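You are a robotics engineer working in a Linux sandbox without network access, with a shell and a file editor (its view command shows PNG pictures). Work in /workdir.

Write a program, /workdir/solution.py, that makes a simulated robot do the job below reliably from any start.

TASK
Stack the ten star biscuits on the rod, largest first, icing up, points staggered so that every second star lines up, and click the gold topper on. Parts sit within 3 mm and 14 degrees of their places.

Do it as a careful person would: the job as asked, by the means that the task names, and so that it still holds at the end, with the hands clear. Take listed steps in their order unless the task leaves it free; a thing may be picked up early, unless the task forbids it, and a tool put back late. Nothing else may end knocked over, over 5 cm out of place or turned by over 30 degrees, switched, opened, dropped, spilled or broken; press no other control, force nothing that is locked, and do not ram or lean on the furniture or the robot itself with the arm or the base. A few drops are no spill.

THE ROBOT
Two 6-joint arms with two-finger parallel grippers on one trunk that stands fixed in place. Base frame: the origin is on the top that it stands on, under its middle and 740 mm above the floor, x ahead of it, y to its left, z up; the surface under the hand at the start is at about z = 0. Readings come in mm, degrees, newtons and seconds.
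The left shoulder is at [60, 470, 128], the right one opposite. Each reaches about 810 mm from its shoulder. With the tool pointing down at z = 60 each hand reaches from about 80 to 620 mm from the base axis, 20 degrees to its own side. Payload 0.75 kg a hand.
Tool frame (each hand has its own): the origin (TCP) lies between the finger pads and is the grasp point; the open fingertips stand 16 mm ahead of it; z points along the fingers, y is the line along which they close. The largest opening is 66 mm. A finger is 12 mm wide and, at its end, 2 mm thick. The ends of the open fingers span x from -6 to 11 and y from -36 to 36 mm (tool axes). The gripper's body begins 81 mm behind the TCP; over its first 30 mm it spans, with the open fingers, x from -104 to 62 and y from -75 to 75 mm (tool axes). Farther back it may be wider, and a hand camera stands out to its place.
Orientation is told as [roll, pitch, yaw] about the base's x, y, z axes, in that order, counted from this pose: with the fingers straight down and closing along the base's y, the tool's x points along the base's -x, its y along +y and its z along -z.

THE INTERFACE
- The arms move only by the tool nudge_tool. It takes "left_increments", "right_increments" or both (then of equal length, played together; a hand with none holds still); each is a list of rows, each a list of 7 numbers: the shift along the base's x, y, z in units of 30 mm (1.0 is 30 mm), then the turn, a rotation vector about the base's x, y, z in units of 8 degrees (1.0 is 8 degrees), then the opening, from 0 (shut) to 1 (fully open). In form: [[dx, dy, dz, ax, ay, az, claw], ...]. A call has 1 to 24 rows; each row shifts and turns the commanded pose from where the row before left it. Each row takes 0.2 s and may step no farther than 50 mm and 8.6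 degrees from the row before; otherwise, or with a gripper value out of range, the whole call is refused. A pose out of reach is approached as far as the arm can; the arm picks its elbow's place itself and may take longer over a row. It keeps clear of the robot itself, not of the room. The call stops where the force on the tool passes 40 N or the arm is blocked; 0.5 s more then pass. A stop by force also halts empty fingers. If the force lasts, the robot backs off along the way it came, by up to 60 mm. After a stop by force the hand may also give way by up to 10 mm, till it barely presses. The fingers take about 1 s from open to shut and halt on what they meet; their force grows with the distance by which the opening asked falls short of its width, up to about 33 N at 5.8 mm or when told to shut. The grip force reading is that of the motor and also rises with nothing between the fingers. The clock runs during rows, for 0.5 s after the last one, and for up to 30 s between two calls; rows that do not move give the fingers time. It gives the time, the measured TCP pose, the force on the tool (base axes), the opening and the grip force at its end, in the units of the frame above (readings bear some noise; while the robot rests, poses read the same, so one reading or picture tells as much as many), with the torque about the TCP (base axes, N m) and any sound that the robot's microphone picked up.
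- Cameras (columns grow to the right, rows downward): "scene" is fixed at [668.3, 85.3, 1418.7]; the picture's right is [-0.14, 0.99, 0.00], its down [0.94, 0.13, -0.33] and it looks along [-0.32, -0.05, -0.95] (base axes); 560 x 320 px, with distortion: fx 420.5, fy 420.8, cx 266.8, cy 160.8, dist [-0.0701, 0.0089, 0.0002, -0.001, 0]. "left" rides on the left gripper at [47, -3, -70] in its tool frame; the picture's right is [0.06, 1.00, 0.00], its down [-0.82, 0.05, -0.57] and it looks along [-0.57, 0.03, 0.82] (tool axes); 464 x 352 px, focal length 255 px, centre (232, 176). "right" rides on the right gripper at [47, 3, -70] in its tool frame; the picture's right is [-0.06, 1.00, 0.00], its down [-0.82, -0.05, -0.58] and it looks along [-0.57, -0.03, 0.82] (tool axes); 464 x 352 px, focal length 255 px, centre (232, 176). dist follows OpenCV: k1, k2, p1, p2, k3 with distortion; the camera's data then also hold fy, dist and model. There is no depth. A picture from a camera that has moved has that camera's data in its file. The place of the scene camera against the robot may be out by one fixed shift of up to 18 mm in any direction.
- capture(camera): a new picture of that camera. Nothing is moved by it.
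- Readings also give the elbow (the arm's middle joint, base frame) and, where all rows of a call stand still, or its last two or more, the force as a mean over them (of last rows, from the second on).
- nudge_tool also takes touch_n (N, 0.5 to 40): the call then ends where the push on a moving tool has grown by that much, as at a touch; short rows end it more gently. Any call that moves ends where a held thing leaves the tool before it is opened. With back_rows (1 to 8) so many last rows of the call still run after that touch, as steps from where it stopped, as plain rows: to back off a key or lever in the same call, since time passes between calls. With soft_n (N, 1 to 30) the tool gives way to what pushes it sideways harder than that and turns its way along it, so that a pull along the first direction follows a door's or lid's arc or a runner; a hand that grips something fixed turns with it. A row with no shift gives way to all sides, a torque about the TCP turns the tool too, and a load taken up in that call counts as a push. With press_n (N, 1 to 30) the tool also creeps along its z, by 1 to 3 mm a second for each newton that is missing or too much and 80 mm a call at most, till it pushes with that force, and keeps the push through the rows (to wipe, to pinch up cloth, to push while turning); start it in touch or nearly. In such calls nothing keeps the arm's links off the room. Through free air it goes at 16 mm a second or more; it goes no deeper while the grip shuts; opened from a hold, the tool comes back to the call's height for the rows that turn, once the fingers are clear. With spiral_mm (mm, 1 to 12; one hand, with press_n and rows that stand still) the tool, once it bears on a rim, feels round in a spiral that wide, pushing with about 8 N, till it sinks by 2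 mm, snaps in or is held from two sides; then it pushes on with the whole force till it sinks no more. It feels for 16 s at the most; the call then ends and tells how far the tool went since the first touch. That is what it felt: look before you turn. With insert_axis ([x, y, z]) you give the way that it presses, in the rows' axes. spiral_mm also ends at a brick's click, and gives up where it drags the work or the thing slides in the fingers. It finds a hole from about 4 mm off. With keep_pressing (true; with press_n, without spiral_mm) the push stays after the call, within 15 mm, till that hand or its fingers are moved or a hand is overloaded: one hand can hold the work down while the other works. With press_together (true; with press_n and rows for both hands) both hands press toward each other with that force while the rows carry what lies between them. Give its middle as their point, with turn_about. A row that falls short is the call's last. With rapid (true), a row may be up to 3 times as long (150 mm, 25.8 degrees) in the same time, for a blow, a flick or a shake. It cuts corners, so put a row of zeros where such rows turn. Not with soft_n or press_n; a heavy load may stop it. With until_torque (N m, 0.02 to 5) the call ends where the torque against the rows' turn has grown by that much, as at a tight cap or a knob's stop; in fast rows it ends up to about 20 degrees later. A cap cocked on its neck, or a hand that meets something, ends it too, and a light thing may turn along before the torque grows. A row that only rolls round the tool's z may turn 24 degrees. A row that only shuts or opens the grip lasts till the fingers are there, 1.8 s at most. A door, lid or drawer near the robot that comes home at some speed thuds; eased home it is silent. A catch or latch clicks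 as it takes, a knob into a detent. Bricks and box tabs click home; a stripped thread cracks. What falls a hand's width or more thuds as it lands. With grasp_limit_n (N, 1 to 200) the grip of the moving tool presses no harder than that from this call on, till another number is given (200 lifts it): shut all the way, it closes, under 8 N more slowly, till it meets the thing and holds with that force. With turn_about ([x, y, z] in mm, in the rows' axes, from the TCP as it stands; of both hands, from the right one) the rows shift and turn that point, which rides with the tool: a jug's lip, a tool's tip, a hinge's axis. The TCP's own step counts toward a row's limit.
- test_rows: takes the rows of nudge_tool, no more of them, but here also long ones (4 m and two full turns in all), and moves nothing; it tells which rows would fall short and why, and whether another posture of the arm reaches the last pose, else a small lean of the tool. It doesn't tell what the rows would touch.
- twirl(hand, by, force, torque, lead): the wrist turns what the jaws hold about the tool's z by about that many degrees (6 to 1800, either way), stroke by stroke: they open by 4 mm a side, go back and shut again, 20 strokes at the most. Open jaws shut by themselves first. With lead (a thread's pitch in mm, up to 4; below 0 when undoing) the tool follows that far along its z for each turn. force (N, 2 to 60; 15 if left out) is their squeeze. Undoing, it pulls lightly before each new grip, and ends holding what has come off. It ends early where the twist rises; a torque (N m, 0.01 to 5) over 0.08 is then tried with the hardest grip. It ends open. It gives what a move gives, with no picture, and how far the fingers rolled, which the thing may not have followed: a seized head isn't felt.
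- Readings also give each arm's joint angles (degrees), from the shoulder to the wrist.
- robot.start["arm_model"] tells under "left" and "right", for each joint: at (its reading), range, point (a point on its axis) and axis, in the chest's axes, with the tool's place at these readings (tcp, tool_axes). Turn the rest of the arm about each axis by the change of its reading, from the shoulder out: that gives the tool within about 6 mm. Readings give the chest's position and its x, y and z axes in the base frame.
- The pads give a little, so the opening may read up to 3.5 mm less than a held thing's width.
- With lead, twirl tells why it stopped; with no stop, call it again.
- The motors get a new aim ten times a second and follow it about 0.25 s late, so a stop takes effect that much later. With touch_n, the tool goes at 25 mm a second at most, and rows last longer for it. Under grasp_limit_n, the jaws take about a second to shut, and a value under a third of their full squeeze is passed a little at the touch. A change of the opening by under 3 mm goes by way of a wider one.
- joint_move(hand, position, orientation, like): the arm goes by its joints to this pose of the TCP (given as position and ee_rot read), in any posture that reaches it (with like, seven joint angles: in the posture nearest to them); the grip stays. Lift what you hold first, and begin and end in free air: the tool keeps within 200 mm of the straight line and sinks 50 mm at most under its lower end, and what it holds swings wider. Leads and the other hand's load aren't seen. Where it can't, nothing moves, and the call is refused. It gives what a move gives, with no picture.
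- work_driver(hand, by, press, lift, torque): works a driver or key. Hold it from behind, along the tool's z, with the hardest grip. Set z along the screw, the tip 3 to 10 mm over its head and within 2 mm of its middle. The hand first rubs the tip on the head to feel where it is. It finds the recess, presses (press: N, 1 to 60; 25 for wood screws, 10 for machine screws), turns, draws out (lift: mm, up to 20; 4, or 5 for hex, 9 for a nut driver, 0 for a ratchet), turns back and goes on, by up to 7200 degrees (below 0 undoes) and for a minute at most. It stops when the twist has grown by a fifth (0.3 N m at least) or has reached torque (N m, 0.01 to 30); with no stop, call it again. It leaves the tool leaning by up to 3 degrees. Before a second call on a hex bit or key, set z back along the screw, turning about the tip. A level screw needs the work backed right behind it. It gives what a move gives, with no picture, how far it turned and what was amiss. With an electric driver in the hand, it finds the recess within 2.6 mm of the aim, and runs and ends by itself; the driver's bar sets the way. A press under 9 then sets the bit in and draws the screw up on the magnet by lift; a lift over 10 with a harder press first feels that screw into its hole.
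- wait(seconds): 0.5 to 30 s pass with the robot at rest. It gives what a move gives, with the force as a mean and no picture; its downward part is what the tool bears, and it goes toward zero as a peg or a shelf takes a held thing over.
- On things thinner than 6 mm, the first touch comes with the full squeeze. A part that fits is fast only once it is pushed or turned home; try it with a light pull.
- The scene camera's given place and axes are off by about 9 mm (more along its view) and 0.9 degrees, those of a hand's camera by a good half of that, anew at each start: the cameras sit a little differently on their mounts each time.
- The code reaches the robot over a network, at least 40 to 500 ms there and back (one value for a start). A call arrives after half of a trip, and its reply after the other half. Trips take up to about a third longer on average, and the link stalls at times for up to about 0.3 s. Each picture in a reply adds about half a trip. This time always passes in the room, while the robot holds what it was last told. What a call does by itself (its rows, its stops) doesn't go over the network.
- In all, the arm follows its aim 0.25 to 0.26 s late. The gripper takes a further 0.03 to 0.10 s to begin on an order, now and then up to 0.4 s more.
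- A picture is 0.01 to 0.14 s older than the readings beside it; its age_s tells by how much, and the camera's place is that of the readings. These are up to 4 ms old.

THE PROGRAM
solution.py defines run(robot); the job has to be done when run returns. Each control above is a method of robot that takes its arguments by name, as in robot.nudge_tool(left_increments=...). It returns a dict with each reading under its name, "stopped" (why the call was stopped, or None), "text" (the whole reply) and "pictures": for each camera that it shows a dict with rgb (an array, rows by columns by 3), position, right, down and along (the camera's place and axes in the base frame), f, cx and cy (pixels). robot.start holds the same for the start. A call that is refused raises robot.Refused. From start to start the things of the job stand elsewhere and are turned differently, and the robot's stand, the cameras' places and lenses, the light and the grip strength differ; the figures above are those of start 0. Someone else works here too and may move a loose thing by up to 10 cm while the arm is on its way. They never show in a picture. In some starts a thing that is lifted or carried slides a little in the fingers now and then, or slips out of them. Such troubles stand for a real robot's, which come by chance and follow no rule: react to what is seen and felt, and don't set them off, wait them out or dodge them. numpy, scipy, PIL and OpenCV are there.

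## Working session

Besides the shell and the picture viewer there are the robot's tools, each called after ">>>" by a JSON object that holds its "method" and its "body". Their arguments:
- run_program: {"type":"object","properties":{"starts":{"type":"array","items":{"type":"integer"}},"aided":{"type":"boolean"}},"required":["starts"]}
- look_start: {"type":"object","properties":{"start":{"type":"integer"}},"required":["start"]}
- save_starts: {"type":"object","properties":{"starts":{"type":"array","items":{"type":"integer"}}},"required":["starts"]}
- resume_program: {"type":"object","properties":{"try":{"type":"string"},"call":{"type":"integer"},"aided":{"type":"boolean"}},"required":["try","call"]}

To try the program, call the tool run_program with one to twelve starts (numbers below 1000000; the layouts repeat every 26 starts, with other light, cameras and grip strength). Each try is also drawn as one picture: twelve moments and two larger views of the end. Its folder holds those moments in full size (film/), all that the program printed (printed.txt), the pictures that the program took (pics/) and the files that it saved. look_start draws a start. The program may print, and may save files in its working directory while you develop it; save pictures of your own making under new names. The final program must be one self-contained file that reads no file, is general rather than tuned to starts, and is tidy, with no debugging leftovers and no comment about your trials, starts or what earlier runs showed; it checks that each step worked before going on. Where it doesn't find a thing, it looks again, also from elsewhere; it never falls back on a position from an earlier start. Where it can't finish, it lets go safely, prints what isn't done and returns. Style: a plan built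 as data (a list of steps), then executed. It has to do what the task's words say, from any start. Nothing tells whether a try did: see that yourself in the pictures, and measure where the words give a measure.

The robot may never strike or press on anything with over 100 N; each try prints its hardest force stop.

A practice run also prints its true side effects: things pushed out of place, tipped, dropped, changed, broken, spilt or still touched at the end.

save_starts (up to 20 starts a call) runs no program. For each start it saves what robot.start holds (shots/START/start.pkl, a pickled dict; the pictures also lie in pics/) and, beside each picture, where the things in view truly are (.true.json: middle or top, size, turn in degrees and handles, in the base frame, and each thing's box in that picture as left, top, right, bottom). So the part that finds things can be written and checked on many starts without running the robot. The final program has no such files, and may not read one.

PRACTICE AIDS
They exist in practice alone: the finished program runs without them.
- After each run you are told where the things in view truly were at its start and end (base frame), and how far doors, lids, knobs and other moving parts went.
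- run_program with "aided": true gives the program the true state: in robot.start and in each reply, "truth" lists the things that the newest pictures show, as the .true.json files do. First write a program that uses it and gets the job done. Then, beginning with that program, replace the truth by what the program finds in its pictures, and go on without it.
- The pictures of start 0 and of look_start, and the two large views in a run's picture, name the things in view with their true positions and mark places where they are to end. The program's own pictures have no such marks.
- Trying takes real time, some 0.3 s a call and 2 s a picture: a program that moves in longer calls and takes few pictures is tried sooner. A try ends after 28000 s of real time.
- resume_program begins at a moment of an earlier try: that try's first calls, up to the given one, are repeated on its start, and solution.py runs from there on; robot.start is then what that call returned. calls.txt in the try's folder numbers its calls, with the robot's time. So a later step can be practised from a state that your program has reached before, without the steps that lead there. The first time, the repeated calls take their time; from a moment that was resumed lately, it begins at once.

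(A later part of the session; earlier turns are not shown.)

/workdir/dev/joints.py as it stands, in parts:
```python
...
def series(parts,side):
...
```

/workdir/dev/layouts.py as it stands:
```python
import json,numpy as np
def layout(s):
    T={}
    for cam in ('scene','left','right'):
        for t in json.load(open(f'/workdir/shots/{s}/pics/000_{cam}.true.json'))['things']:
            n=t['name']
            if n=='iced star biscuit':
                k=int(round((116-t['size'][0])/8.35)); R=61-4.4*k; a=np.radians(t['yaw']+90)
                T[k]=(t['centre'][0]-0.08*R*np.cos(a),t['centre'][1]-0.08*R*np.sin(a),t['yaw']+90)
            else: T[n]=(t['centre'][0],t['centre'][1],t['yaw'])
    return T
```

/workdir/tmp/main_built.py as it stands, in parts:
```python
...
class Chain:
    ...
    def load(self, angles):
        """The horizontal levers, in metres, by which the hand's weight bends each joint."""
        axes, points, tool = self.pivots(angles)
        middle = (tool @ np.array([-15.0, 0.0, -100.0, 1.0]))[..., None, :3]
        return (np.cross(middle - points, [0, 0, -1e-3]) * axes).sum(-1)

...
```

```bash
cd /workdir; cat src/e_parts.py src/f_room.py
```

```text
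# ---------------------------------------------------------------- finding the parts

def ring(radius, height, count=16):
    angles = np.arange(count) * 2 * np.pi / count
    return np.c_[radius * np.cos(angles), radius * np.sin(angles), np.full(count, float(height))]


def topper_pieces(tip=18.2, notch=9.9, middle=27.6, thick=8.2, radius=8.8, socket=12.0):
    """The topper as convex pieces; its frame sits under the socket, with x along the plate."""
    pieces = [np.vstack([ring(radius, 0), ring(radius, socket)])]
    for angle in range(90, 450, 72):
        kite = [(0, 0), (notch, angle - 36), (tip, angle - 1.5), (tip, angle + 1.5), (notch, angle + 36)]
        pieces.append(np.array([[reach * direction(turn)[0], side, middle + reach * direction(turn)[1]]
                                for reach, turn in kite for side in (-thick / 2, thick / 2)]))
    return pieces


class Star:
    """Biscuit number k, counted from the largest: its shape, its grasp and its looks."""

    period = 72

    def __init__(self, k):
        self.k, self.name, self.notch = k, f"star {k + 1}", ICING_NOTCH[k]
        self.seat = BASE_TOP + THICK * k
        self.span = 2 * NOTCH_RADIUS[k] * np.sin(0.4 * np.pi) + 3    # between the two notches that are gripped
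        self.opening = min(OPENING, self.span + 12)
        self.corners = np.vstack([ring(TIP_RADIUS[k], height, 5) for height in (0, THICK)])
        self.balls = np.c_[np.vstack([ring(radius, THICK / 2, 5) for radius in np.arange(TIP_RADIUS[k] - 5, 0, -9)]),
                           np.full(5 * len(np.arange(TIP_RADIUS[k] - 5, 0, -9)), 7.0)]

    def grasp(self, lean):
        """The tool's pose in the star's frame: the fingertips in two notches, just off the table."""
        turn = hand_turn(0, lean)
        ahead = 0.3 if self.opening == OPENING and self.span > OPENING - 4 else 2.2
        x = ahead - NOTCH_RADIUS[self.k] * np.cos(0.4 * np.pi) - (turn @ TIP_FRONT)[0]
        return pose((x, 0, 1.8 - (turn @ TIP_BACK)[2]), turn)

    @staticmethod
    def outlines(view):
        return view.icing()

    def errors(self, view, pixels, frame):
        """Pixel distances from the icing's outline, with the star at a frame relative to the camera."""
        camera = np.linalg.inv(frame)
        points = [view.cast(pixels + step, THICK, camera)[0] for step in ([0, 0], [0.02, 0], [0, 0.02])]
        error, across, down = (icing_error(spots, self.notch) for spots in points)
        errors = 0.02 * error / (np.hypot(across - error, down - error) + 1e-9)
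        return errors, on_straight_edges(points[0], self.notch)

    def expected(self, view, frame):
        """Pixels at which the outline should show."""
        root = self.notch * direction(36)
        flank = root + np.outer(np.linspace(0.1, 1.0, 6) * self.notch, direction(-np.degrees(FLANK)))
        points = np.vstack([flank * [1, side, 0] @ spin([0, 0, turn]).T + [0, 0, THICK]
                            for side in (-1, 1) for turn in range(0, 360, 72)])
        return view.project(carry(frame, points), np.eye(4))


class Topper:
    """The gold topper: its shape, its grasp and its looks."""

    name, period = "the topper", 180
    seat = BASE_TOP + THICK * STARS
    span, opening = 8.0, 40.0
    pieces = topper_pieces()
    corners = np.vstack(pieces)
    balls = np.array([[0, 0, 8, 11], [0, 0, 28, 19]])

    @staticmethod
    def grasp(lean):
        """The tool's pose in the topper's frame: the fingertips on the plate's faces, over the socket."""
        turn = hand_turn(0, lean)
        return pose([0, 0, 23] - turn @ (TIP_FRONT + TIP_BACK) / 2, turn)

    @staticmethod
    def outlines(view):
        return view.gold()

    def hulls(self, view, frame):
        for piece in self.pieces:
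            corners = view.project(carry(frame, piece), np.eye(4))
            yield corners[cv2.convexHull(corners.astype(np.float32), returnPoints=False)[:, 0]]

    def errors(self, view, pixels, frame):
        distances = []
        for hull in self.hulls(view, frame):
            normals = (np.roll(hull, -1, 0) - hull)[:, ::-1] * [1, -1]
            normals /= np.linalg.norm(normals, axis=1)[:, None] + 1e-9
            distances.append((pixels @ normals.T - (hull * normals).sum(1)).max(1))
        return np.min(distances, 0), np.ones(len(pixels), bool)

    def expected(self, view, frame):
        pixels = np.vstack([hull + (np.roll(hull, -1, 0) - hull) * share
                            for hull in self.hulls(view, frame) for share in (0.2, 0.5, 0.8)])
        return pixels[self.errors(view, pixels, frame)[0] > -0.01]


def locate(shape, views, guesses, spread):
    """Fits a part's pose to pictures, from the best guess; `spread` tells how far it may differ.

    Returns the pose and the share of the outline in sight that bears it out.
    """
    inverses = [np.linalg.inv(view.camera) for view in views]
    outlines = [np.vstack([np.zeros((0, 2))] + [outline for outline, _ in shape.outlines(view)]) for view in views]

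    def misses(frame):
        gaps = [np.zeros(0)]
        for view, inverse, outline in zip(views, inverses, outlines):
            pixels = shape.expected(view, inverse @ frame)
            pixels = pixels[view.shows(pixels)]
            gaps.append(np.linalg.norm(pixels[:, None] - outline, axis=2).min(1, initial=99))
        gaps = np.concatenate(gaps)
        return np.r_[gaps, np.full(max(0, 18 - len(gaps)), 99)]

    def errors(values, chosen):
        frame = nudged(guess, values[:6])
        return [shape.errors(view, pixels, inverse @ frame) for view, inverse, pixels in zip(views, inverses, chosen)]

    guess = min(guesses, key=lambda frame: np.minimum(misses(frame), 10).mean())
    spread = np.r_[spread, 0.15]    # the last value is the blur's shift of the edges, in pixels
    values = np.zeros(7)
    for reach in (12, 5, 2, 1):
        chosen = [outline[(np.abs(error) < reach) & (sure | (reach > 2))]
                  for outline, (error, sure) in zip(outlines, errors(values, outlines))]
        chosen = [pixels[::1 + len(pixels) // 300] for pixels in chosen]
        values = solve(lambda v: ((np.concatenate([error for error, _ in errors(v, chosen)]) - v[6]) / (0.4 * reach),
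                                  v / spread), values, (1.0,), 4)
    frame = nudged(guess, values[:6])
    return frame, (misses(frame) < 1.2).mean()


def find_topper(views):
    """The pose of the upright topper, or None."""
    spots = [view.cast(area.mean(0)[None], 24.0)[0][0] for view in views for _, area in view.gold()]
    spots = np.array([spot for spot in spots if in_reach(spot)]).reshape(-1, 3)
    near = np.linalg.norm(spots[:, None] - spots, axis=2) < 20
    for index in np.argsort(-near.sum(1))[:4]:
        x, y, _ = np.median(spots[near[index]], axis=0)
        seeing = [view for view in views if view.shows(view.project([[x, y, 0], [x, y, 46]])).all()]
        seeing = sorted(seeing, key=lambda view: np.linalg.norm(view.camera[:3, 3] - [x, y, 0]))[:3]
        guesses = [flat_pose(x + dx, y + dy, 0, yaw) for yaw in range(0, 180, 15)
                   for dx in (-3, 0, 3) for dy in (-3, 0, 3)]
        frame, share = locate(Topper(), seeing, guesses, [5, 5, 1, 0.3, 0.3, 20])
        if share > 0.6:
            return frame
    return None


def in_reach(point):
    return -130 < point[0] < 740 and abs(point[1]) < 620


def find_rod(views):
    """Where the pictures show a thin, upright strip of wood over the bare stand, or None."""
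    grid = np.stack(np.meshgrid(np.arange(70, 470, 3.0), np.arange(-260, 260, 3.0), [0.0]), -1).reshape(-1, 3)
    votes = np.zeros(len(grid))
    for view in views:
        camera = view.camera
        warmth = np.where(view.fingers, np.nan, view.warmth)
        aside = np.cross(grid - camera[:3, 3], [0, 0, 1])
        aside *= 10 / np.linalg.norm(aside, axis=1)[:, None]
        for height in np.linspace(BASE_TOP + 10, ROD_TOP - 10, 6):
            left, middle, right = (sample(warmth, view.project(grid + side * aside + [0, 0, height], camera))
                                   for side in (-1, 0, 1))
            votes += np.nan_to_num(np.clip(middle - np.maximum(left, right), -0.05, 0.12) * (middle > 0.12))
    return np.r_[grid[votes.argmax(), :2], ROD_TOP] if votes.max() > 0.8 else None


def fit_rod(views, guess, spread, length):
    """Fits the rod's tip to the outline of its upper length; returns it and the share that bears it out."""
    cameras = [view.camera for view in views]
    arc = np.radians(np.linspace(-50, 50, 9))[:, None]
    depths = np.linspace(3, length, 12)[:, None] * [0, 0, 1]

    def outline(tip, camera):
        away = direction(bearing(tip - camera[:3, 3]))
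        aside = np.cross([0, 0, 1], away)
        rim = np.cos(arc) * away + np.sin(arc) * aside
        points = np.vstack([ROD_RADIUS * aside - depths, -ROD_RADIUS * aside - depths, 3.6 * rim - [0, 0, 0.7]])
        upward = np.tile([0, 0, 1], (len(depths), 1))
        return tip + points, np.vstack([-upward, upward, np.cross([0, 0, 1], rim)])

    def errors(values):
        return np.array([edges.errors(outline(values[:3], camera)[0], camera)
                         for edges, camera in zip(found, cameras)]) - values[3]

    start = values = np.r_[guess, 0]
    for reach in (8, 3, 2) if spread[0] > 1 else (3, 2):
        found = [view.edges(-view.warmth, *outline(values[:3], camera), reach, camera)
                 for view, camera in zip(views, cameras)]
        shown = np.array([view.shows(edges.pixels) for view, edges in zip(views, found)])
        used = shown & (np.array([edges.strength for edges in found]) > 0.025)
        values = solve(lambda v: (errors(v)[used] / 0.4, (v - start) / np.r_[spread, 0.3]), values, (reach, 1.0))
    good = used & (np.abs(errors(values)) < 0.7)
    return values[:3], good.sum() / max(shown.sum(), 15)


# ---------------------------------------------------------------- keeping clear

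def slab(outline, half_width):
    return np.array([[x, side * half_width, z] for x, z in outline for side in (-1, 1)], float)


def hand_pieces(width):
    """The hand as convex pieces in the tool's frame, the fingers first."""
    finger = np.array([[x, width / 2 + y, z] for xs, ys, z in (
        ((-1.3, 8.7), (0, 1.5), 17.2), ((-18, 19), (4, 23), -30), ((-36, 31), (4, 28), -82)) for x in xs for y in ys])
    return [finger, finger * [1, -1, 1],
            slab([(-40, -82), (31, -82), (-40, -114), (31, -114)], 75),
            slab([(30, -90), (50, -68), (63, -78), (55, -96), (30, -112)], 14),
            slab([(-98, -88), (-61, -105), (-122, -135), (-85, -153), (-30, -125), (-30, -150)], 33),
            slab([(-34, -112), (34, -112), (-34, -228), (34, -228)], 34)]


def column(x, y, heights, radius):
    return np.array([[x, y, height, radius] for height in heights], float)


class Room:
    """Knows where things are, and moves the arms round them."""

    def __init__(self, arms):
        self.arms = arms
        self.loose = {}     # the pose of each part on the table
        self.stack = {}     # the pose of each part on the rod
        self.tip = None     # of the rod

    def obstacles(self, but=None):
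        """Everything as balls (x, y, z, radius)."""
        balls = [column(0, 0, range(110, 600, 15), 20), column(0, 0, (5, 25), 52), column(0, 0, (55, 80), 38)]
        balls += [column(*arm.chain.shoulder[:2], (0,), 108) for arm in self.arms]
        if self.tip is not None:
            disc = np.vstack([ring(64, 6, 40), ring(48, 6, 24)]) + self.tip * [1, 1, 0]
            balls += [np.c_[disc, np.full(len(disc), 7.0)],
                      column(*self.tip[:2], np.arange(ROD_TOP - 3, 15, -6), ROD_RADIUS + 0.5)]
        balls += [np.c_[carry(frame, part.balls[:, :3]), part.balls[:, 3]]
                  for part, frame in [*self.loose.items(), *self.stack.items()] if part is not but]
        return np.vstack(balls)

    def clearance(self, arm, postures, pieces, but=None):
        """The least gap, at each posture, between the pieces of a hand or its forearm and the rest."""
        postures, balls = np.array(postures), self.obstacles(but)
        tools = arm.tool(postures)
        local = (balls[:, :3] - tools[:, None, :3, 3]) @ tools[:, :3, :3]
        gaps = []
        for corners in pieces:
            planes = ConvexHull(corners).equations
            gaps.append(((local @ planes[:, :3].T + planes[:, 3]).max(-1) - balls[:, 3]).min(-1))
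        joints = arm.chain.pivots(postures)[1]
        for share in np.linspace(0, 0.8, 9):
            spots = joints[:, 4] + share * (joints[:, 2] - joints[:, 4])
            gaps.append((np.linalg.norm(spots[:, None] - balls[:, :3], axis=2) - balls[:, 3]).min(-1) - 36)
        return np.min(gaps, axis=0)

    def go(self, arm, posture):
        """Takes an arm to a posture, straight if that is clear and else over the top."""
        pieces = hand_pieces(max(arm.width, arm.claw * OPENING))
        if arm.part:
            pieces.append(carry(arm.held, arm.part.corners))

        def gaps(postures):
            tools = arm.tool(np.array(postures))
            lowest = (np.vstack(pieces) @ tools[:, 2, :3].T).min(0) + tools[:, 2, 3]
            return np.minimum(self.clearance(arm, postures, pieces, arm.part), lowest)

        def raised(angles, height):
            frame = arm.tool(angles)
            inward = -direction(bearing(frame[:3, 3] - arm.chain.shoulder))
            lift = [0, 0, max(0, height - frame[2, 3])]
            options = (arm.posture(shifted(frame, lift + back * inward)) for back in range(0, 200, 25))
            return next((option for option in options if option is not None), angles)

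        ends = gaps([arm.angles, posture])
        best = (-np.inf, None)
        for height in (0, 100, 160, 215, 250, 290):
            corners = [arm.angles, raised(arm.angles, height), raised(posture, height), posture]
            path = np.vstack([np.linspace(a, b, 2 + int(np.abs(b - a).max() / 1.5)) for a, b in zip(corners, corners[1:])])
            tools = arm.tool(path)[:, :3, 3]
            wanted = np.minimum.reduce([np.full(len(path), 30.0)] + [
                gap - 1 + 0.15 * np.linalg.norm(tools - end, axis=1) for gap, end in zip(ends, tools[[0, -1]])])
            spare = gaps(path)
            if (spare - wanted).min() > best[0]:
                best = ((spare - wanted).min(), corners, spare.min())
            if best[0] > 0:
                break
        if best[0] < 0 and best[2] < min(3, *ends):
            raise Trouble(f"the {arm.side} arm has no clear way")
        corners = best[1]
        arm.travel(*[later for earlier, later in zip(corners, corners[1:]) if np.abs(later - earlier).max() > 0.3]
                   or [posture])
```

```bash
cd /workdir; cat src/g_job.py; cat dev/drive.py dev/wrap.py dev/off.py dev/joints.py
```

```text
# ---------------------------------------------------------------- the job

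# Azimuth, radius and height of the tool from its shoulder, then its swivel, lean and side tilt.
SURVEY = [(-5, 200, 280, 20, -15, 0), (-5, 190, 290, -35, -15, -15), (25, 410, 300, 35, -15, 15),
          (35, 430, 240, -35, 20, 0), (40, 440, 300, -35, -10, -15), (45, 560, 220, 0, 25, 0),
          (40, 450, 230, 35, 20, 0), (80, 280, 230, 20, -25, -15), (85, 260, 250, -35, -20, 15),
          (85, 200, 310, -20, 20, 0), (80, 230, 290, -35, -20, -15), (35, 200, 310, 35, -20, 15)]
PARKED = (0, 260, 250, 0, 0, 0)
SQUEEZE = 20.0


def polar_posture(arm, azimuth, radius, height, swivel, lean, tilt):
    sense = arm.chain.sense
    position = arm.chain.shoulder * [1, 1, 0] + radius * direction(sense * azimuth) + [0, 0, height]
    return arm.chain.inverse(pose(position, hand_turn(sense * (azimuth + swivel), lean) @ spin([sense * tilt, 0, 0])))


def turned(frame, angle):
    return frame @ flat_pose(0, 0, 0, angle)


def yaw_of(frame):
    return bearing(frame[:3, 0])


def strain(postures):
    """How awkward postures are: a stretched elbow, a twisted wrist."""
    postures = np.array(postures)
    return (np.maximum(0, 50 - postures[:, 2].min()) / 12) ** 2 + (np.abs(postures[:, 5]).max() / 60) ** 2


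class Job:
    def __init__(self, robot):
        self.robot = robot
        self.arms = [Arm(robot, side) for side in ("left", "right")]
        self.room = Room(self.arms)
        self.stars = [Star(k) for k in range(STARS)]
        self.topper = Topper()
        self.tip_heights = {arm: [] for arm in self.arms}

    # -------- looking

    def park(self, arm):
        posture = polar_posture(arm, *PARKED)
        if np.abs(arm.angles - posture).max() > 5:
            self.room.go(arm, posture)

    def sweep(self, arm):
        views = []
        for place in SURVEY:
            arm.travel(polar_posture(arm, *place))
            views.append(arm.look())
        self.park(arm)
        return views

    def survey(self):
        """Looks over the table, calibrates both arms on the stars and maps all things."""
        for arm in self.arms:
            self.park(arm)
        sweeps = [self.sweep(arm) for arm in self.arms]
        fingers = [find_fingers(arm, views) for arm, views in zip(self.arms, sweeps)]
        seen = [[star for view in views for star in flat_stars(view)] for views in sweeps]
        for arm, errors, sightings in zip(self.arms, fingers, seen):
            for reach in (55, 30):
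                adjust([arm], [errors], group(sightings, reach))
        adjust(self.arms, fingers, group(sum(seen, []), 60))
        known = self.identify(sum(seen, []))
        adjust(self.arms, fingers, list(known.values()), [star.notch for star in known])
        views = sum(sweeps, [])
        for star, sightings in known.items():
            x, y, yaw, _ = max(sightings, key=lambda s: s.share - s.misfit).place
            self.room.loose[star] = flat_pose(x, y, 0, yaw)
        self.room.tip = find_rod(views)
        self.room.loose[self.topper] = find_topper(views)

    def identify(self, sightings):
        """The sightings of each star, told by its size."""
        known = {}
        for members in sorted(group(sightings, 20), key=len):
            size = np.median([sighting.place[3] for sighting in members])
            star = min(self.stars, key=lambda s: abs(s.notch - size))
            if abs(star.notch - size) < 0.9 and in_reach(members[0].place):
                known[star] = members
        return known

    # -------- planning

    def ways(self, arm, part, frames, grasp, heights):
        """Those of a part's frames, with their cost, at which the hand can work through all heights."""
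        pieces = hand_pieces(part.opening)
        found = []
        for frame in frames:
            postures = [arm.posture(shifted(frame @ grasp, [0, 0, height])) for height in heights]
            if all(posture is not None for posture in postures):
                gap = self.room.clearance(arm, postures, pieces, part).min()
                if gap > 0.5:
                    found.append((strain(postures) + (np.maximum(0, 12 - gap) / 4) ** 2, frame))
        return sorted(found, key=lambda way: way[0])

    def seats(self, part):
        """The poses on the rod that are right for a part."""
        if part is self.topper or part.k == 0:
            yaws = range(0, 360, 15)
        else:
            yaws = yaw_of(self.room.stack[self.stars[0]]) + 36 * part.k + np.arange(0, 360, 72)
        return [flat_pose(*self.room.tip[:2], part.seat, yaw) for yaw in yaws]

    def ways_on(self, arm, part, grasp):
        return self.ways(arm, part, self.seats(part), grasp, np.linspace(3, ROD_TOP + 25 - part.seat, 4))

    def choose(self, part):
        """The arm, the part's frame and the grasp with which it is best taken to the rod."""
        place = self.room.loose[part]
        frames = [turned(place, angle) for angle in range(0, 360, part.period)]
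        options = []
        for arm in self.arms:
            for lean in (24, 30, 36, 42):
                grasp = part.grasp(lean)
                picks = self.ways(arm, part, frames, grasp, (0, 25, 55))
                puts = self.ways_on(arm, part, grasp) if picks else []
                if puts:
                    options.append((picks[0][0] + puts[0][0] + ((lean - 24) / 10) ** 2, arm, picks[0][1], grasp))
        if not options:
            raise Trouble(f"no arm reaches {part.name} and the rod")
        return min(options, key=lambda option: option[0])[1:]

    # -------- picking

    def sight(self, arm, part, frame):
        """The part's pose on the table, from a new picture."""
        guesses = [nudged(frame, [dx, dy, 0, 0, 0, 0]) for dx in (-4, 0, 4) for dy in (-4, 0, 4)]
        found, share = locate(part, [arm.look()], guesses, [6, 6, 1.0, 0.4, 0.4, 10])
        if share < 0.6:
            raise Trouble(f"{part.name} is not where it was")
        self.room.loose[part] = frame = flat_pose(*found[:3, 3], yaw_of(found))
        return frame

    def feel(self, arm, view=None):
        """Measures how the hand holds its part."""
        view = view or arm.look()
        frame, share = locate(arm.part, [view], [view.tool @ arm.held], [3, 3, 3, 5, 5, 5])
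        if share < 0.5:
            raise Trouble(f"{arm.part.name} is not in the hand as it was")
        arm.held = np.linalg.inv(view.tool) @ frame

    def pick(self, part):
        arm, frame, grasp = self.choose(part)
        for other in self.arms:
            if other is not arm:
                self.park(other)
        tips = (TIP_FRONT + TIP_BACK) / 2
        arm.claw = 1.0
        self.room.go(arm, arm.posture(shifted(frame @ grasp, [0, 0, 55])))
        frame = self.sight(arm, part, frame)
        arm.claw = part.opening / OPENING
        arm.glide(shifted(frame @ grasp, [0, 0, 17]))
        frame = self.sight(arm, part, frame)
        arm.settle(shifted(frame @ grasp, [0, 0, 15]), tips, 0.5, 3)
        arm.glide(frame @ grasp, 3)
        arm.settle(frame @ grasp, tips, 1.0, 1.5, 3)
        arm.grip(0, grasp_limit_n=SQUEEZE)
        arm.part, arm.held = part, np.linalg.inv(arm.tool()) @ frame
        self.feel(arm)
        del self.room.loose[part]
        arm.glide(shifted(arm.tool(), [0, 0, 40]))
        self.feel(arm)
        return arm

    # -------- stacking

    def aim(self, arm, seat):
        """Looks at the rod's tip from both sides, past the part in the hand."""
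        views = []
        for side in (-1, 1):
            frame = flat_pose(*self.room.tip[:2], ROD_TOP + 55, yaw_of(seat)) @ flat_pose(-10, 32 * side, 0, 0)
            goal = frame @ np.linalg.inv(arm.held)
            inward = -direction(bearing(goal[:3, 3] - arm.chain.shoulder))
            postures = (arm.posture(shifted(goal, back * inward)) for back in range(0, 60, 10))
            self.room.go(arm, next(posture for posture in postures if posture is not None))
            views.append(arm.look())
            self.feel(arm, views[-1])
        tip, share = fit_rod(views, self.room.tip, [4, 4, 2], min(70, ROD_TOP - arm.part.seat - 4))
        if share < 0.5:
            raise Trouble("the rod is not where it was")
        self.room.tip = tip
        return tip

    def put(self, arm):
        part = arm.part
        ways = self.ways_on(arm, part, np.linalg.inv(arm.held))
        if not ways:
            raise Trouble(f"{part.name} cannot reach the rod as it is held")
        yaw = yaw_of(ways[0][1])
        tip = self.aim(arm, ways[0][1])

        def at(height):
            return flat_pose(*tip[:2], height, yaw) @ np.linalg.inv(arm.held)

        arm.glide(at(tip[2] + 22))
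        arm.glide(at(tip[2] + 10), 3)
        self.feel(arm)
        arm.glide(at(tip[2] + 5), 2)
        arm.settle(at(tip[2] + 5), arm.held[:3, 3], 0.5, 2.5)
        self.feel(arm)
        arm.glide(at(tip[2] - 8), 1.5)
        self.feel(arm)
        if part is self.topper:
            return
        for height in np.linspace(tip[2] - 8, part.seat + 2.5, 2 + int((tip[2] - part.seat) / 35))[1:]:
            arm.glide(at(height), 5)
            self.feel(arm)
        arm.grip(part.opening)
        arm.part = None
        self.room.stack[part] = flat_pose(*tip[:2], part.seat, yaw)
        arm.look()
        arm.glide(shifted(arm.tool(), [0, 0, 16]), 4)
        arm.glide(arm.tool() @ pose([0, 0, -50]))
        locate(part, [arm.look()], [self.room.stack[part]], [3, 3, 5, 2, 2, 8])

    def stack(self, k):
        self.put(self.pick(self.stars[k]))

    def crown(self):
        self.put(self.pick(self.topper))

    def withdraw(self):
        for arm in self.arms:
            self.park(arm)


PLAN = [("survey",), *[("stack", k) for k in range(STARS)], ("crown",), ("withdraw",)]


def run(robot):
    job = Job(robot)
    for step, *arguments in PLAN:
        getattr(job, step)(*arguments)
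"""dev driver: logging + checkpoints around the real program"""
import os; os.environ.setdefault('OMP_NUM_THREADS','1')
import sys,pickle,functools,traceback,time,numpy as np
import wrap
np.set_printoptions(precision=2,suppress=True,linewidth=200)
def instrument(m,robot,out):
    def log(*a): print(f'[{robot.n}]',*a,file=out); out.flush()
    def brief(F): return np.r_[F[:3,3],m.spin_of(F[:3,:3]@m.spin([0,0,-m.bearing(F[:3,0])]))[:2],m.bearing(F[:3,0])]
    def after(obj,name,fn):
        f=getattr(obj,name)
        @functools.wraps(f)
        def g(*a,**k):
            r=f(*a,**k)
            try: fn(r,*a,**k)
            except Exception as e: log('logfail',name,repr(e))
            return r
        setattr(obj,name,g)
    def loc(r,shape,views,*a,**k):
        v=views[-1]; H=np.linalg.inv(v.tool)@r[0]; lev=m.hand_turn(0,24)
        log('  locate',shape.name,brief(r[0]),'share %.2f'%r[1],'in hand',brief(m.pose((0,0,0),lev)@H),'w',v.width)
    after(m,'locate',loc)
    after(m,'fit_rod',lambda r,views,g,*a,**k:log('  rod',r[0],'share %.2f'%r[1],len(views)))
    def err(arm,goal):
        T=arm.tool();p=arm.held[:3,3] if arm.part else m.TIP_FRONT;B=m.spin([0,0,-m.bearing(-goal[:3,0])])
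        return np.r_[B@(m.carry(T,p)-m.carry(goal,p)),B@m.difference(T,goal)[3:]]
    after(m.Arm,'glide',lambda r,arm,goal,*a,**k:log(' glide z=%.1f'%goal[2,3],'err',err(arm,goal),'F',arm.force))
    after(m.Arm,'settle',lambda r,arm,goal,*a,**k:log(' settle',r,'err',err(arm,goal),'q',arm.angles.round(0)))
    after(m.Arm,'grip',lambda r,arm,w,**k:log(' grip %.1f'%w,'->',arm.width,arm.reply[arm.side+'_grip_force']))
    def ch(r,job,part,*a,**k): log('choose',part.name,r[0].side,brief(r[1]),'lean %.0f'%(np.degrees(np.arccos(-r[2][2,2]))))
    after(m.Job,'choose',ch)
    init=m.Trouble.__init__
    def ti(s,*a): init(s,*a); log('TROUBLE',*a)
    m.Trouble.__init__=ti
    return log
def drive(robot,plan=None,resume=None,patch=None):
    """resume=(run dir, step index)"""
    m=wrap.build(True); robot=wrap.Logged(robot); out=open('log.txt','w'); log=instrument(m,robot,out); m.log=log
    if patch: patch(m)
    first=0
    if resume:
        first=resume[1]; robot.n,job=pickle.load(open(f'/workdir/runs/{resume[0]}/ck{first}.pkl','rb')); job.robot=robot
        for a in job.arms: a.robot=robot
    else: job=m.Job(robot)
    for i,(step,*args) in list(enumerate(plan(m) if plan else m.PLAN))[first:]:
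        pickle.dump((robot.n,job),open(f'ck{i}.pkl','wb')); log('=== step',i,step if isinstance(step,str) else '',args)
        try:
            if callable(step): step(job,*args)
            elif hasattr(job,'attempt'):
                if not job.attempt(step,*args): break
            else: getattr(job,step)(*args)
        except Exception as e:
            traceback.print_exc(file=out); print('failed at',step,args,repr(e)); break
    pickle.dump((robot.n,job),open(f'ck99.pkl','wb'))
    out.close()
"""dev harness: logs replies, builds main from src/*.py"""
import glob,pickle,time,types,sys,os
def source(): return ''.join(open(f).read() for f in sorted(glob.glob('/workdir/src/*.py')))
def build(save=False):
    m=types.ModuleType('main'); sys.modules['main']=m; s=source()
    path='/workdir/tmp/main_built.py'
    if save: path=os.path.abspath('main_built.py')
    open(path,'w').write(s); exec(compile(s,path,'exec'),m.__dict__); return m
class Logged:
    def __init__(s,robot): s._r=robot; s.start=robot.start; s.Refused=robot.Refused; s.n=0; s.f=open('replies.pkl','wb'); pickle.dump(('start',{},robot.start),s.f)
    def __getattr__(s,name):
        if name.startswith('__'): raise AttributeError(name)
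        fn=getattr(s._r,name)
        def call(**kw):
            r=fn(**kw); s.n+=1; pickle.dump((name,kw,r),s.f); s.f.flush(); return r
        return call
    def __reduce__(s): return (str,('robot',))
def replies(d):
    f=open(d+'/replies.pkl','rb'); out=[]
    while True:
        try: out.append(pickle.load(f))
        except EOFError: return out
import sys,pickle; sys.path.insert(0,'/workdir/dev')
import wrap; m=wrap.build(); import numpy as np, cv2
from layouts import layout
np.set_printoptions(precision=2,suppress=True,linewidth=170)
class R: pass
def load(d):
    rep=wrap.replies(d); r=R(); r.start=rep[0][2]
    arms={s:m.Arm(r,s) for s in('left','right')}; views=[]
    for i,(name,kw,x) in enumerate(rep[1:],1):
        if name=='capture':
            if kw['camera']=='scene': continue
            a=arms[kw['camera']]; v=m.View(a,x['pictures'][a.side],a.angles); v.n=i; views.append(v)
        elif 'left_position' in x:
            for a in arms.values():
                if a.side+'_increments' in kw or name=='wait': a.read(x)
    return r,arms,views
def draw(v,pts=(),scale=2,cols=((0,0,255),(255,0,0),(0,255,255),(255,0,255))):
    im=cv2.resize(v.rgb.astype(np.uint8)[:,:,::-1],None,fx=scale,fy=scale,interpolation=cv2.INTER_CUBIC)
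    for P,c in zip(pts,cols):
        for p in np.reshape(P,(-1,2)):
            if np.isfinite(p).all() and np.abs(p).max()<3000: cv2.circle(im,(int(p[0]*scale),int(p[1]*scale)),1,c,-1)
    return im
def sheet(ims,cols,out='/workdir/tmp/a.png'):
    ims=list(ims)
    while len(ims)%cols: ims.append(ims[0]*0)
    cv2.imwrite(out,np.vstack([np.hstack(ims[i:i+cols]) for i in range(0,len(ims),cols)]))
import sys; sys.path.insert(0,'/workdir/dev')
from off import *
def series(parts,side):
    rep=[]
    for d,n in parts:
        x=wrap.replies('/workdir/runs/'+d)
        if not rep: r=R(); r.start=x[0][2]
        rep+=x[1:n+1 if n else None]
    a=m.Arm(r,side); C=a.chain.forward(a.angles); q=a.angles.copy(); out=[]
    for i,(name,kw,x) in enumerate(rep,1):
        rows=kw.get(side+'_increments')
        if rows is None: continue
        Q=[]
        for row in rows:
            C=m.nudged(C,np.r_[np.array(row[:3])*30,np.array(row[3:6])*8]); q=a.chain.refine(C,q); Q.append(q)
        b=a.angles; a.read(x); out.append(dict(n=i,Q=np.array(Q),before=b,after=a.angles,rows=len(rows),F=a.force,stopped=x['stopped'],kw=kw,clock=x['clock'],text=x['text']))
        if x['stopped']: break
    return a,out
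if __name__=='__main__':
    a,S=series([('010_start1',52),('012_start1',0)],'right')
    for s in S[:75]: print(s['n'],s['rows'],'move',s['after']-s['before'],'cmd-meas',s['Q'][-1]-s['after'])
```

View /workdir/start0/pics/000_scene.png

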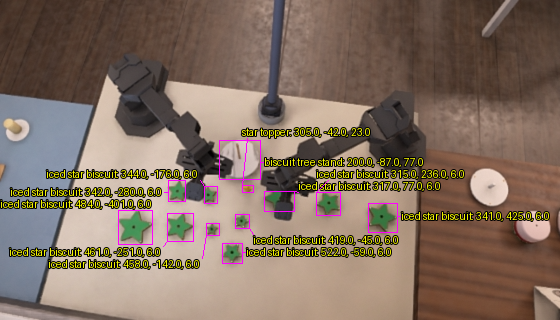

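```bash
cd /workdir; cat solution.py; ls runs/013_start1 runs/010_start1; cat runs/010_start1/log.txt | head -40; python -c "
import json
for t in json.load(open('shots/1/pics/000_scene.true.json')) if False else []: print(t)
"; ls shots/1 shots/1/pics; cat dev/layouts.py; cat shots/1/pics/*scene.true.json | head -c 3500
```

```text
import sys; sys.path.insert(0,'/workdir/dev')
import drive, numpy as np
def exp(job,side,P,heading):
    m=sys.modules['main']; arm=job.arms[side]; rng=np.random.default_rng(side)
    g=m.pose(P,m.hand_turn(heading,24)); job.room.go(arm,arm.posture(m.shifted(g,[0,0,30]))); arm.glide(g); m.log('q',arm.angles)
    q0=arm.angles.copy(); st=dict(aim=arm.angles+arm.lag)
    def play(ds):
        F=arm.chain.forward(np.array([st['aim']]+[st['aim']+d for d in ds])); st['aim']=st['aim']+ds[-1]
        b=arm.angles; arm.send([[*(s[:3]/30),*(s[3:]/8),1] for s in (m.difference(y,x) for x,y in zip(F,F[1:]))]); return arm.angles-b
    for name,mask,back,n in (('w2',[0,0,0,1,1,0],1.5,2),('w5',[0,0,0,1,1,0],1.5,5),('w8',[0,0,0,1,1,0],1.2,10),('a4',[1,0,1,1,1,1],1.5,4)):
        mask=np.array(mask)*np.array([.7,1,1,1,-1,1]); E=[];L=[]
        for i in range(11):
            d=rng.uniform(-.3,.3,6)*np.abs(mask)*[.3,1,.3,1,1,1]; J=arm.chain.jacobian(arm.angles)
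            got=play([-mask*back*.6,-mask*back]+[d-mask*back*(1-t) for t in np.arange(1,n+1)/n])
            if i: E.append(got-d); L.append(m.spin([0,0,-heading])@(J[:3]@(got-d)))
        m.log(name,'joint mean',np.mean(E,0),'std',np.std(E,0),'mm rms',np.sqrt(np.mean(np.square(L),0)))
    for i in range(3):
        play([np.array([0,-4.,0,0,0,0])*t for t in(.3,.6,1)]); play([np.array([0,2.8,0,0,0,0])*t for t in(.3,.6,.8,1)])
        mask=np.array([0,0,0,1,-1,0]); play([-mask*.9,-mask*1.5]+[-mask*1.5*(1-t) for t in np.arange(1,5)/4])
        T=arm.tool(); got=play([np.array([0,1.2,0,0,0,0])*t for t in np.arange(1,7)/6]); m.log('j2 only',got,m.spin([0,0,-heading])@(arm.tool()[:3,3]-T[:3,3]))
    arm.lag[:]=0; job.park(arm)
def run(robot): drive.drive(robot,lambda m:[None,(exp,1,[400,-60,185],60),(exp,0,[400,150,185],-20)],('010_start1',1))
runs/010_start1:
calls.txt
ck0.pkl
ck1.pkl
ck99.pkl
film
film.png
log.txt
main_built.py
pics
printed.txt
replies.pkl
solution.py

runs/013_start1:
calls.txt
ck1.pkl
ck2.pkl
ck99.pkl
film
film.png
log.txt
main_built.py
printed.txt
replies.pkl
solution.py
[0] === step 0 survey []
[52]   locate the topper [-29.24  92.46   3.8   -0.42   0.26  91.32] share 0.96 in hand [ 135.06 -139.9  -312.69    3.14   -3.27  156.72] w 66.2
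[52] === step 1 stack [0]
[52] choose star 1 right [ 302.89 -343.56    0.      0.      0.     30.37] lean 24
[54]   locate star 1 [ 303.97 -344.26    0.33    0.13   -0.03   30.14] share 1.00 in hand [ 20.43   0.04 -79.17   0.14  -0.04  -0.03] w 65.9
[55]  glide z=38.4 err [-1.69  1.59 -1.6   0.01 -0.25  0.32] F [-0.7  0.6  7.7]
[56]   locate star 1 [ 303.48 -343.94    0.41    0.23   -0.27   30.29] share 1.00 in hand [ 19.03  -1.13 -36.41   0.05  -0.09  -0.17] w 65.9
[58]  settle True err [ 0.24  0.15  0.01  0.16 -0.24  0.06] q [ 26. -17. 153.   6.  20. -11.]
[59]  glide z=21.5 err [ 3.17  0.15  5.27 -0.07 -1.22  0.05] F [-6.6 -4.5 22.1]
[60] TROUBLE the right arm was stopped: stopped in row 2 (right hand): the force on the tool passed its limit at 40 N (the readings are from after the stop); the commanded pose is now the measured one
Traceback (most recent call last):
  File "/workdir/dev/drive.py", line 50, in drive
    else: getattr(job,step)(*args)
          ~~~~~~~~~~~~~~~~~^^^^^^^
  File "/workdir/runs/010_start1/main_built.py", line 1123, in stack
    self.put(self.pick(self.stars[k]))
             ~~~~~~~~~^^^^^^^^^^^^^^^
  File "/workdir/runs/010_start1/main_built.py", line 1062, in pick
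    arm.settle(frame @ grasp, tips, 1.0, 1.5, 3)
    ~~~~~~~~~~^^^^^^^^^^^^^^^^^^^^^^^^^^^^^^^^^^
  File "/workdir/dev/drive.py", line 13, in g
    r=f(*a,**k)
  File "/workdir/runs/010_start1/main_built.py", line 333, in settle
    self.follow([self.angles + change * share for share in (0.5, 1.0)])
    ~~~~~~~~~~~^^^^^^^^^^^^^^^^^^^^^^^^^^^^^^^^^^^^^^^^^^^^^^^^^^^^^^^^
  File "/workdir/runs/010_start1/main_built.py", line 282, in follow
    raise Trouble(f"the {self.side} arm was stopped: {stopped}")
main.Trouble: the right arm was stopped: stopped in row 2 (right hand): the force on the tool passed its limit at 40 N (the readings are from after the stop); the commanded pose is now the measured one
shots/1:
pics
start.pkl

shots/1/pics:
000_left.json
000_left.png
000_left.true.json
000_right.json
000_right.png
000_right.true.json
000_scene.json
000_scene.png
000_scene.true.json
import json,numpy as np
def layout(s):
    T={}
    for cam in ('scene','left','right'):
        for t in json.load(open(f'/workdir/shots/{s}/pics/000_{cam}.true.json'))['things']:
            n=t['name']
            if n=='iced star biscuit':
                k=int(round((116-t['size'][0])/8.35)); R=61-4.4*k; a=np.radians(t['yaw']+90)
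                T[k]=(t['centre'][0]-0.08*R*np.cos(a),t['centre'][1]-0.08*R*np.sin(a),t['yaw']+90)
            else: T[n]=(t['centre'][0],t['centre'][1],t['yaw'])
    return T
{"time_s": 0.0, "things": [{"name": "biscuit tree stand", "centre": [263.0, 5.0, 77.0], "size": [140.0, 140.0, 153.0], "yaw": 15.0, "tilt": 0, "foot_top_z": [0.0, 153.0], "box": [222, 152, 269, 199]}, {"name": "iced star biscuit", "centre": [304.0, -345.0, 6.0], "size": [116.0, 111.0, 12.0], "yaw": 157.0, "tilt": 0, "foot_top_z": [0.0, 12.0], "box": [167, 260, 208, 303]}, {"name": "iced star biscuit", "centre": [212.0, 190.0, 6.0], "size": [107.0, 103.0, 12.0], "yaw": -32.0, "tilt": 0, "foot_top_z": [0.0, 12.0], "box": [250, 102, 284, 135]}, {"name": "iced star biscuit", "centre": [488.0, 380.0, 6.0], "size": [99.0, 95.0, 12.0], "yaw": 16.0, "tilt": 0, "foot_top_z": [0.0, 12.0], "box": [361, 108, 392, 139]}, {"name": "iced star biscuit", "centre": [490.0, -117.0, 6.0], "size": [91.0, 87.0, 12.0], "yaw": 128.0, "tilt": 0, "foot_top_z": [0.0, 12.0], "box": [269, 239, 300, 271]}, {"name": "iced star biscuit", "centre": [289.0, 383.0, 6.0], "size": [82.0, 79.0, 12.0], "yaw": -109.0, "tilt": 0, "foot_top_z": [0.0, 12.0], "box": [310, 79, 336, 96]}, {"name": "iced star biscuit", "centre": [101.0, -31.0, 6.0], "size": [74.0, 71.0, 12.0], "yaw": 10.0, "tilt": 0, "foot_top_z": [0.0, 12.0], "box": [184, 144, 209, 168]}, {"name": "iced star biscuit", "centre": [447.0, 87.0, 6.0], "size": [66.0, 63.0, 12.0], "yaw": 127.0, "tilt": 0, "foot_top_z": [0.0, 12.0], "box": [301, 179, 324, 200]}, {"name": "iced star biscuit", "centre": [170.0, -178.0, 6.0], "size": [57.0, 55.0, 12.0], "yaw": 68.0, "tilt": 0, "foot_top_z": [0.0, 12.0], "box": [175, 198, 195, 218]}, {"name": "iced star biscuit", "centre": [430.0, 272.0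, 6.0], "size": [49.0, 47.0, 12.0], "yaw": -100.0, "tilt": 0, "foot_top_z": [0.0, 12.0], "box": [332, 129, 348, 145]}, {"name": "iced star biscuit", "centre": [344.0, 244.0, 6.0], "size": [41.0, 39.0, 12.0], "yaw": 4.0, "tilt": 0, "foot_top_z": [0.0, 12.0], "box": [307, 124, 320, 137]}, {"name": "star topper", "centre": [-30.0, 93.0, 23.0], "size": [35.0, 18.0, 46.0], "yaw": -89.0, "tilt": 0, "foot_top_z": [0.0, 46.0], "box": [183, 93, 192, 104]}]}
```

```bash
cd /workdir; cat > tmp/l1.py <<'E'
import sys; sys.path.insert(0,'/workdir/dev')
from joints import *
for run in ('009_start0','009_start1','009_start6','009_start11'):
  for side in('left','right'):
    a,S=series([(run,0)],side)
    out=[]
    for j in range(6):
        X=[];Y=[]
        for s in S:
            d=s['Q'][-1][j]-s['Q'][max(0,len(s['Q'])-4)][j]
            if abs(s['after'][j]-s['before'][j])>3 and abs(d)>.5:
                X.append([np.sign(d),1]); Y.append((s['Q'][-1]-s['after'])[j])
        X=np.array(X);Y=np.array(Y); c=np.linalg.lstsq(X,Y,rcond=None)[0]
        out.append('%.2f%+.2f(%.2f)'%(c[0],c[1],np.std(Y-X@c)))
    print(run,side,*out)
a,S=series([('010_start1',52),('013_start1',0)],'right')
for s in S[13:72:2]: print(s['n'],s['rows'],'move',s['after']-s['before'],'cmd-meas',s['Q'][-1]-s['after'])
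E
python tmp/l1.py
```

```text
009_start0 left 0.05+0.59(0.29) 0.77-0.48(0.50) 0.36+1.09(0.78) 0.30-0.90(0.35) -0.00-0.98(0.68) 0.03+0.48(0.39)
009_start0 right 0.03+0.67(0.31) 0.72-0.38(0.49) 0.40+0.82(0.51) 0.33-0.84(0.38) 0.00-0.83(0.58) 0.02+0.61(0.44)
009_start1 left 0.01+0.24(0.29) 0.82-0.22(0.32) 0.56-0.19(0.46) 0.33-0.39(0.35) 0.26-0.09(0.36) -0.02+0.16(0.20)
009_start1 right 0.20-0.04(0.30) 0.71-0.60(0.31) 0.31+0.44(0.23) 0.31+0.06(0.40) 0.26-0.16(0.11) 0.07+0.09(0.26)
009_start6 left 0.15+0.53(0.29) 0.72-0.50(0.49) 0.34+0.82(0.60) 0.30-0.65(0.38) -0.11-0.62(0.36) 0.11+0.47(0.50)
009_start6 right -0.01+0.62(0.34) 0.80-0.29(0.52) 0.38+0.64(0.87) 0.30-0.82(0.22) 0.05-0.78(0.57) -0.06+0.55(0.55)
009_start11 left -0.06+0.18(0.38) 0.79-0.10(0.31) 0.48-0.33(0.60) 0.34-0.32(0.35) 0.11-0.08(0.43) 0.17+0.18(0.43)
009_start11 right -0.12+0.75(0.33) 0.73-0.28(0.51) 0.42+1.11(0.80) 0.28-1.01(0.29) 0.11-1.22(0.71) 0.01+0.70(0.51)
52 13 move [-54.34   3.01   6.8   21.05 -22.54  26.35] cmd-meas [-0.01  0.77  0.51 -0.05 -0.27  0.41]
54 4 move [ 0.34  0.02  3.7  -0.14 -5.05 -0.59] cmd-meas [ 0.3  -1.4   0.35 -0.23 -0.42  0.32]
56 4 move [ 0.   -0.05  0.   -0.22  0.31  0.01] cmd-meas [ 0.24 -1.34 -0.48 -0.25 -0.    0.33]
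58 4 move [ 0.   -0.04 -0.   -0.76 -0.2   0.3 ] cmd-meas [ 0.28 -1.26 -0.48 -0.04  0.08  0.44]
60 4 move [-0.03 -0.02  0.02  0.2   0.27 -0.02] cmd-meas [ 0.28 -1.23 -0.46 -0.08 -0.12  0.36]
62 4 move [ 0.01  0.03 -0.04 -0.3   0.56  0.03] cmd-meas [ 0.23 -1.16 -0.65 -0.14 -0.14  0.39]
64 4 move [-0.02 -0.01 -0.09  0.   -0.01  0.05] cmd-meas [ 0.23 -1.11 -0.56 -0.28 -0.09  0.56]
66 7 move [ 0.03 -0.03  0.1   0.13 -0.1   0.02] cmd-meas [ 0.29 -1.05 -0.66 -0.18 -0.08  0.4 ]
68 7 move [-0.02 -0.03 -0.08  0.19  0.3  -0.1 ] cmd-meas [ 0.31 -0.98 -0.61 -0.57 -0.04  0.52]
70 7 move [-0.02 -0.04 -0.06 -0.09  0.32  0.02] cmd-meas [ 0.3  -0.92 -0.55 -0.47 -0.1   0.5 ]
72 7 move [-0.06 -0.05 -0.01  0.06  0.45 -0.09] cmd-meas [ 0.38 -0.87 -0.68 -0.66  0.02  0.69]
74 7 move [-0.01 -0.03 -0.15  0.1  -0.02 -0.07] cmd-meas [ 0.42 -0.83 -0.53 -0.61  0.53  0.6 ]
76 7 move [ 0.01  0.    0.11 -0.28 -0.59 -0.02] cmd-meas [ 0.41 -0.81 -0.64 -0.45  0.47  0.79]
78 12 move [-0.13 -0.   -0.01  0.37  0.09 -0.39] cmd-meas [ 0.5  -0.79 -0.57 -0.59  0.17  0.81]
80 12 move [ 0.02 -0.05  0.05  0.34 -0.22  0.35] cmd-meas [ 0.48 -0.73 -0.66 -0.44  0.35  0.49]
82 12 move [-0.15 -0.03  0.19  0.18 -0.17 -0.32] cmd-meas [ 0.66 -0.71 -0.85 -0.72  0.79  1.01]
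84 12 move [-0.03 -0.01  0.06 -0.1  -0.41  0.21] cmd-meas [ 0.66 -0.67 -0.86 -0.44  0.98  0.81]
86 12 move [-0.03 -0.02  0.07 -0.21  0.09 -0.01] cmd-meas [ 0.7  -0.65 -0.97 -0.58  0.66  1.05]
88 6 move [-0.19 -0.    0.02  0.08 -0.26 -0.2 ] cmd-meas [ 0.83 -0.63 -0.95 -0.51  1.06  1.  ]
90 6 move [-0.1  -0.    0.12  0.2   0.06 -0.29] cmd-meas [ 0.92 -0.62 -0.65 -0.46  0.76  1.19]
92 6 move [ 0.02 -0.01 -0.24  0.12 -0.13 -0.1 ] cmd-meas [ 0.71 -0.59 -1.03 -0.4   1.34  0.76]
94 6 move [-0.05  0.02  0.05  0.31  0.24 -0.44] cmd-meas [ 0.88 -0.56 -0.48 -0.39  0.77  0.77]
96 6 move [ 0.07 -0.03 -0.54 -0.06  0.57 -0.45] cmd-meas [ 0.7  -0.53 -0.69 -0.17  0.88  0.99]
98 6 move [-0.22 -0.02 -0.47  0.69  0.33 -0.92] cmd-meas [ 0.84 -0.51 -0.79 -0.65  0.96  1.28]
100 4 move [ 0.03  0.15  0.08 -0.1  -0.42 -0.01] cmd-meas [ 0.69  0.5  -1.3  -0.58  1.4   0.79]
102 6 move [ 0.    0.94 -0.1   0.32 -0.43  0.  ] cmd-meas [ 0.61  0.51 -1.2  -0.56  1.28  0.68]
104 4 move [-0.07  0.59  0.14  0.09 -0.14 -0.15] cmd-meas [ 0.66  0.54 -1.45 -0.77  1.53  0.83]
106 6 move [-0.02  1.02 -0.    0.21 -0.48 -0.03] cmd-meas [ 0.67  0.43 -1.36 -0.77  1.59  0.73]
108 4 move [-0.05  0.48  0.08  0.1  -0.11 -0.09] cmd-meas [ 0.69  0.39 -1.41 -0.75  1.55  0.8 ]
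110 6 move [-0.01  1.18  0.01 -0.04 -0.12 -0.02] cmd-meas [ 0.69  0.15 -1.31 -0.56  1.45  0.79]
```

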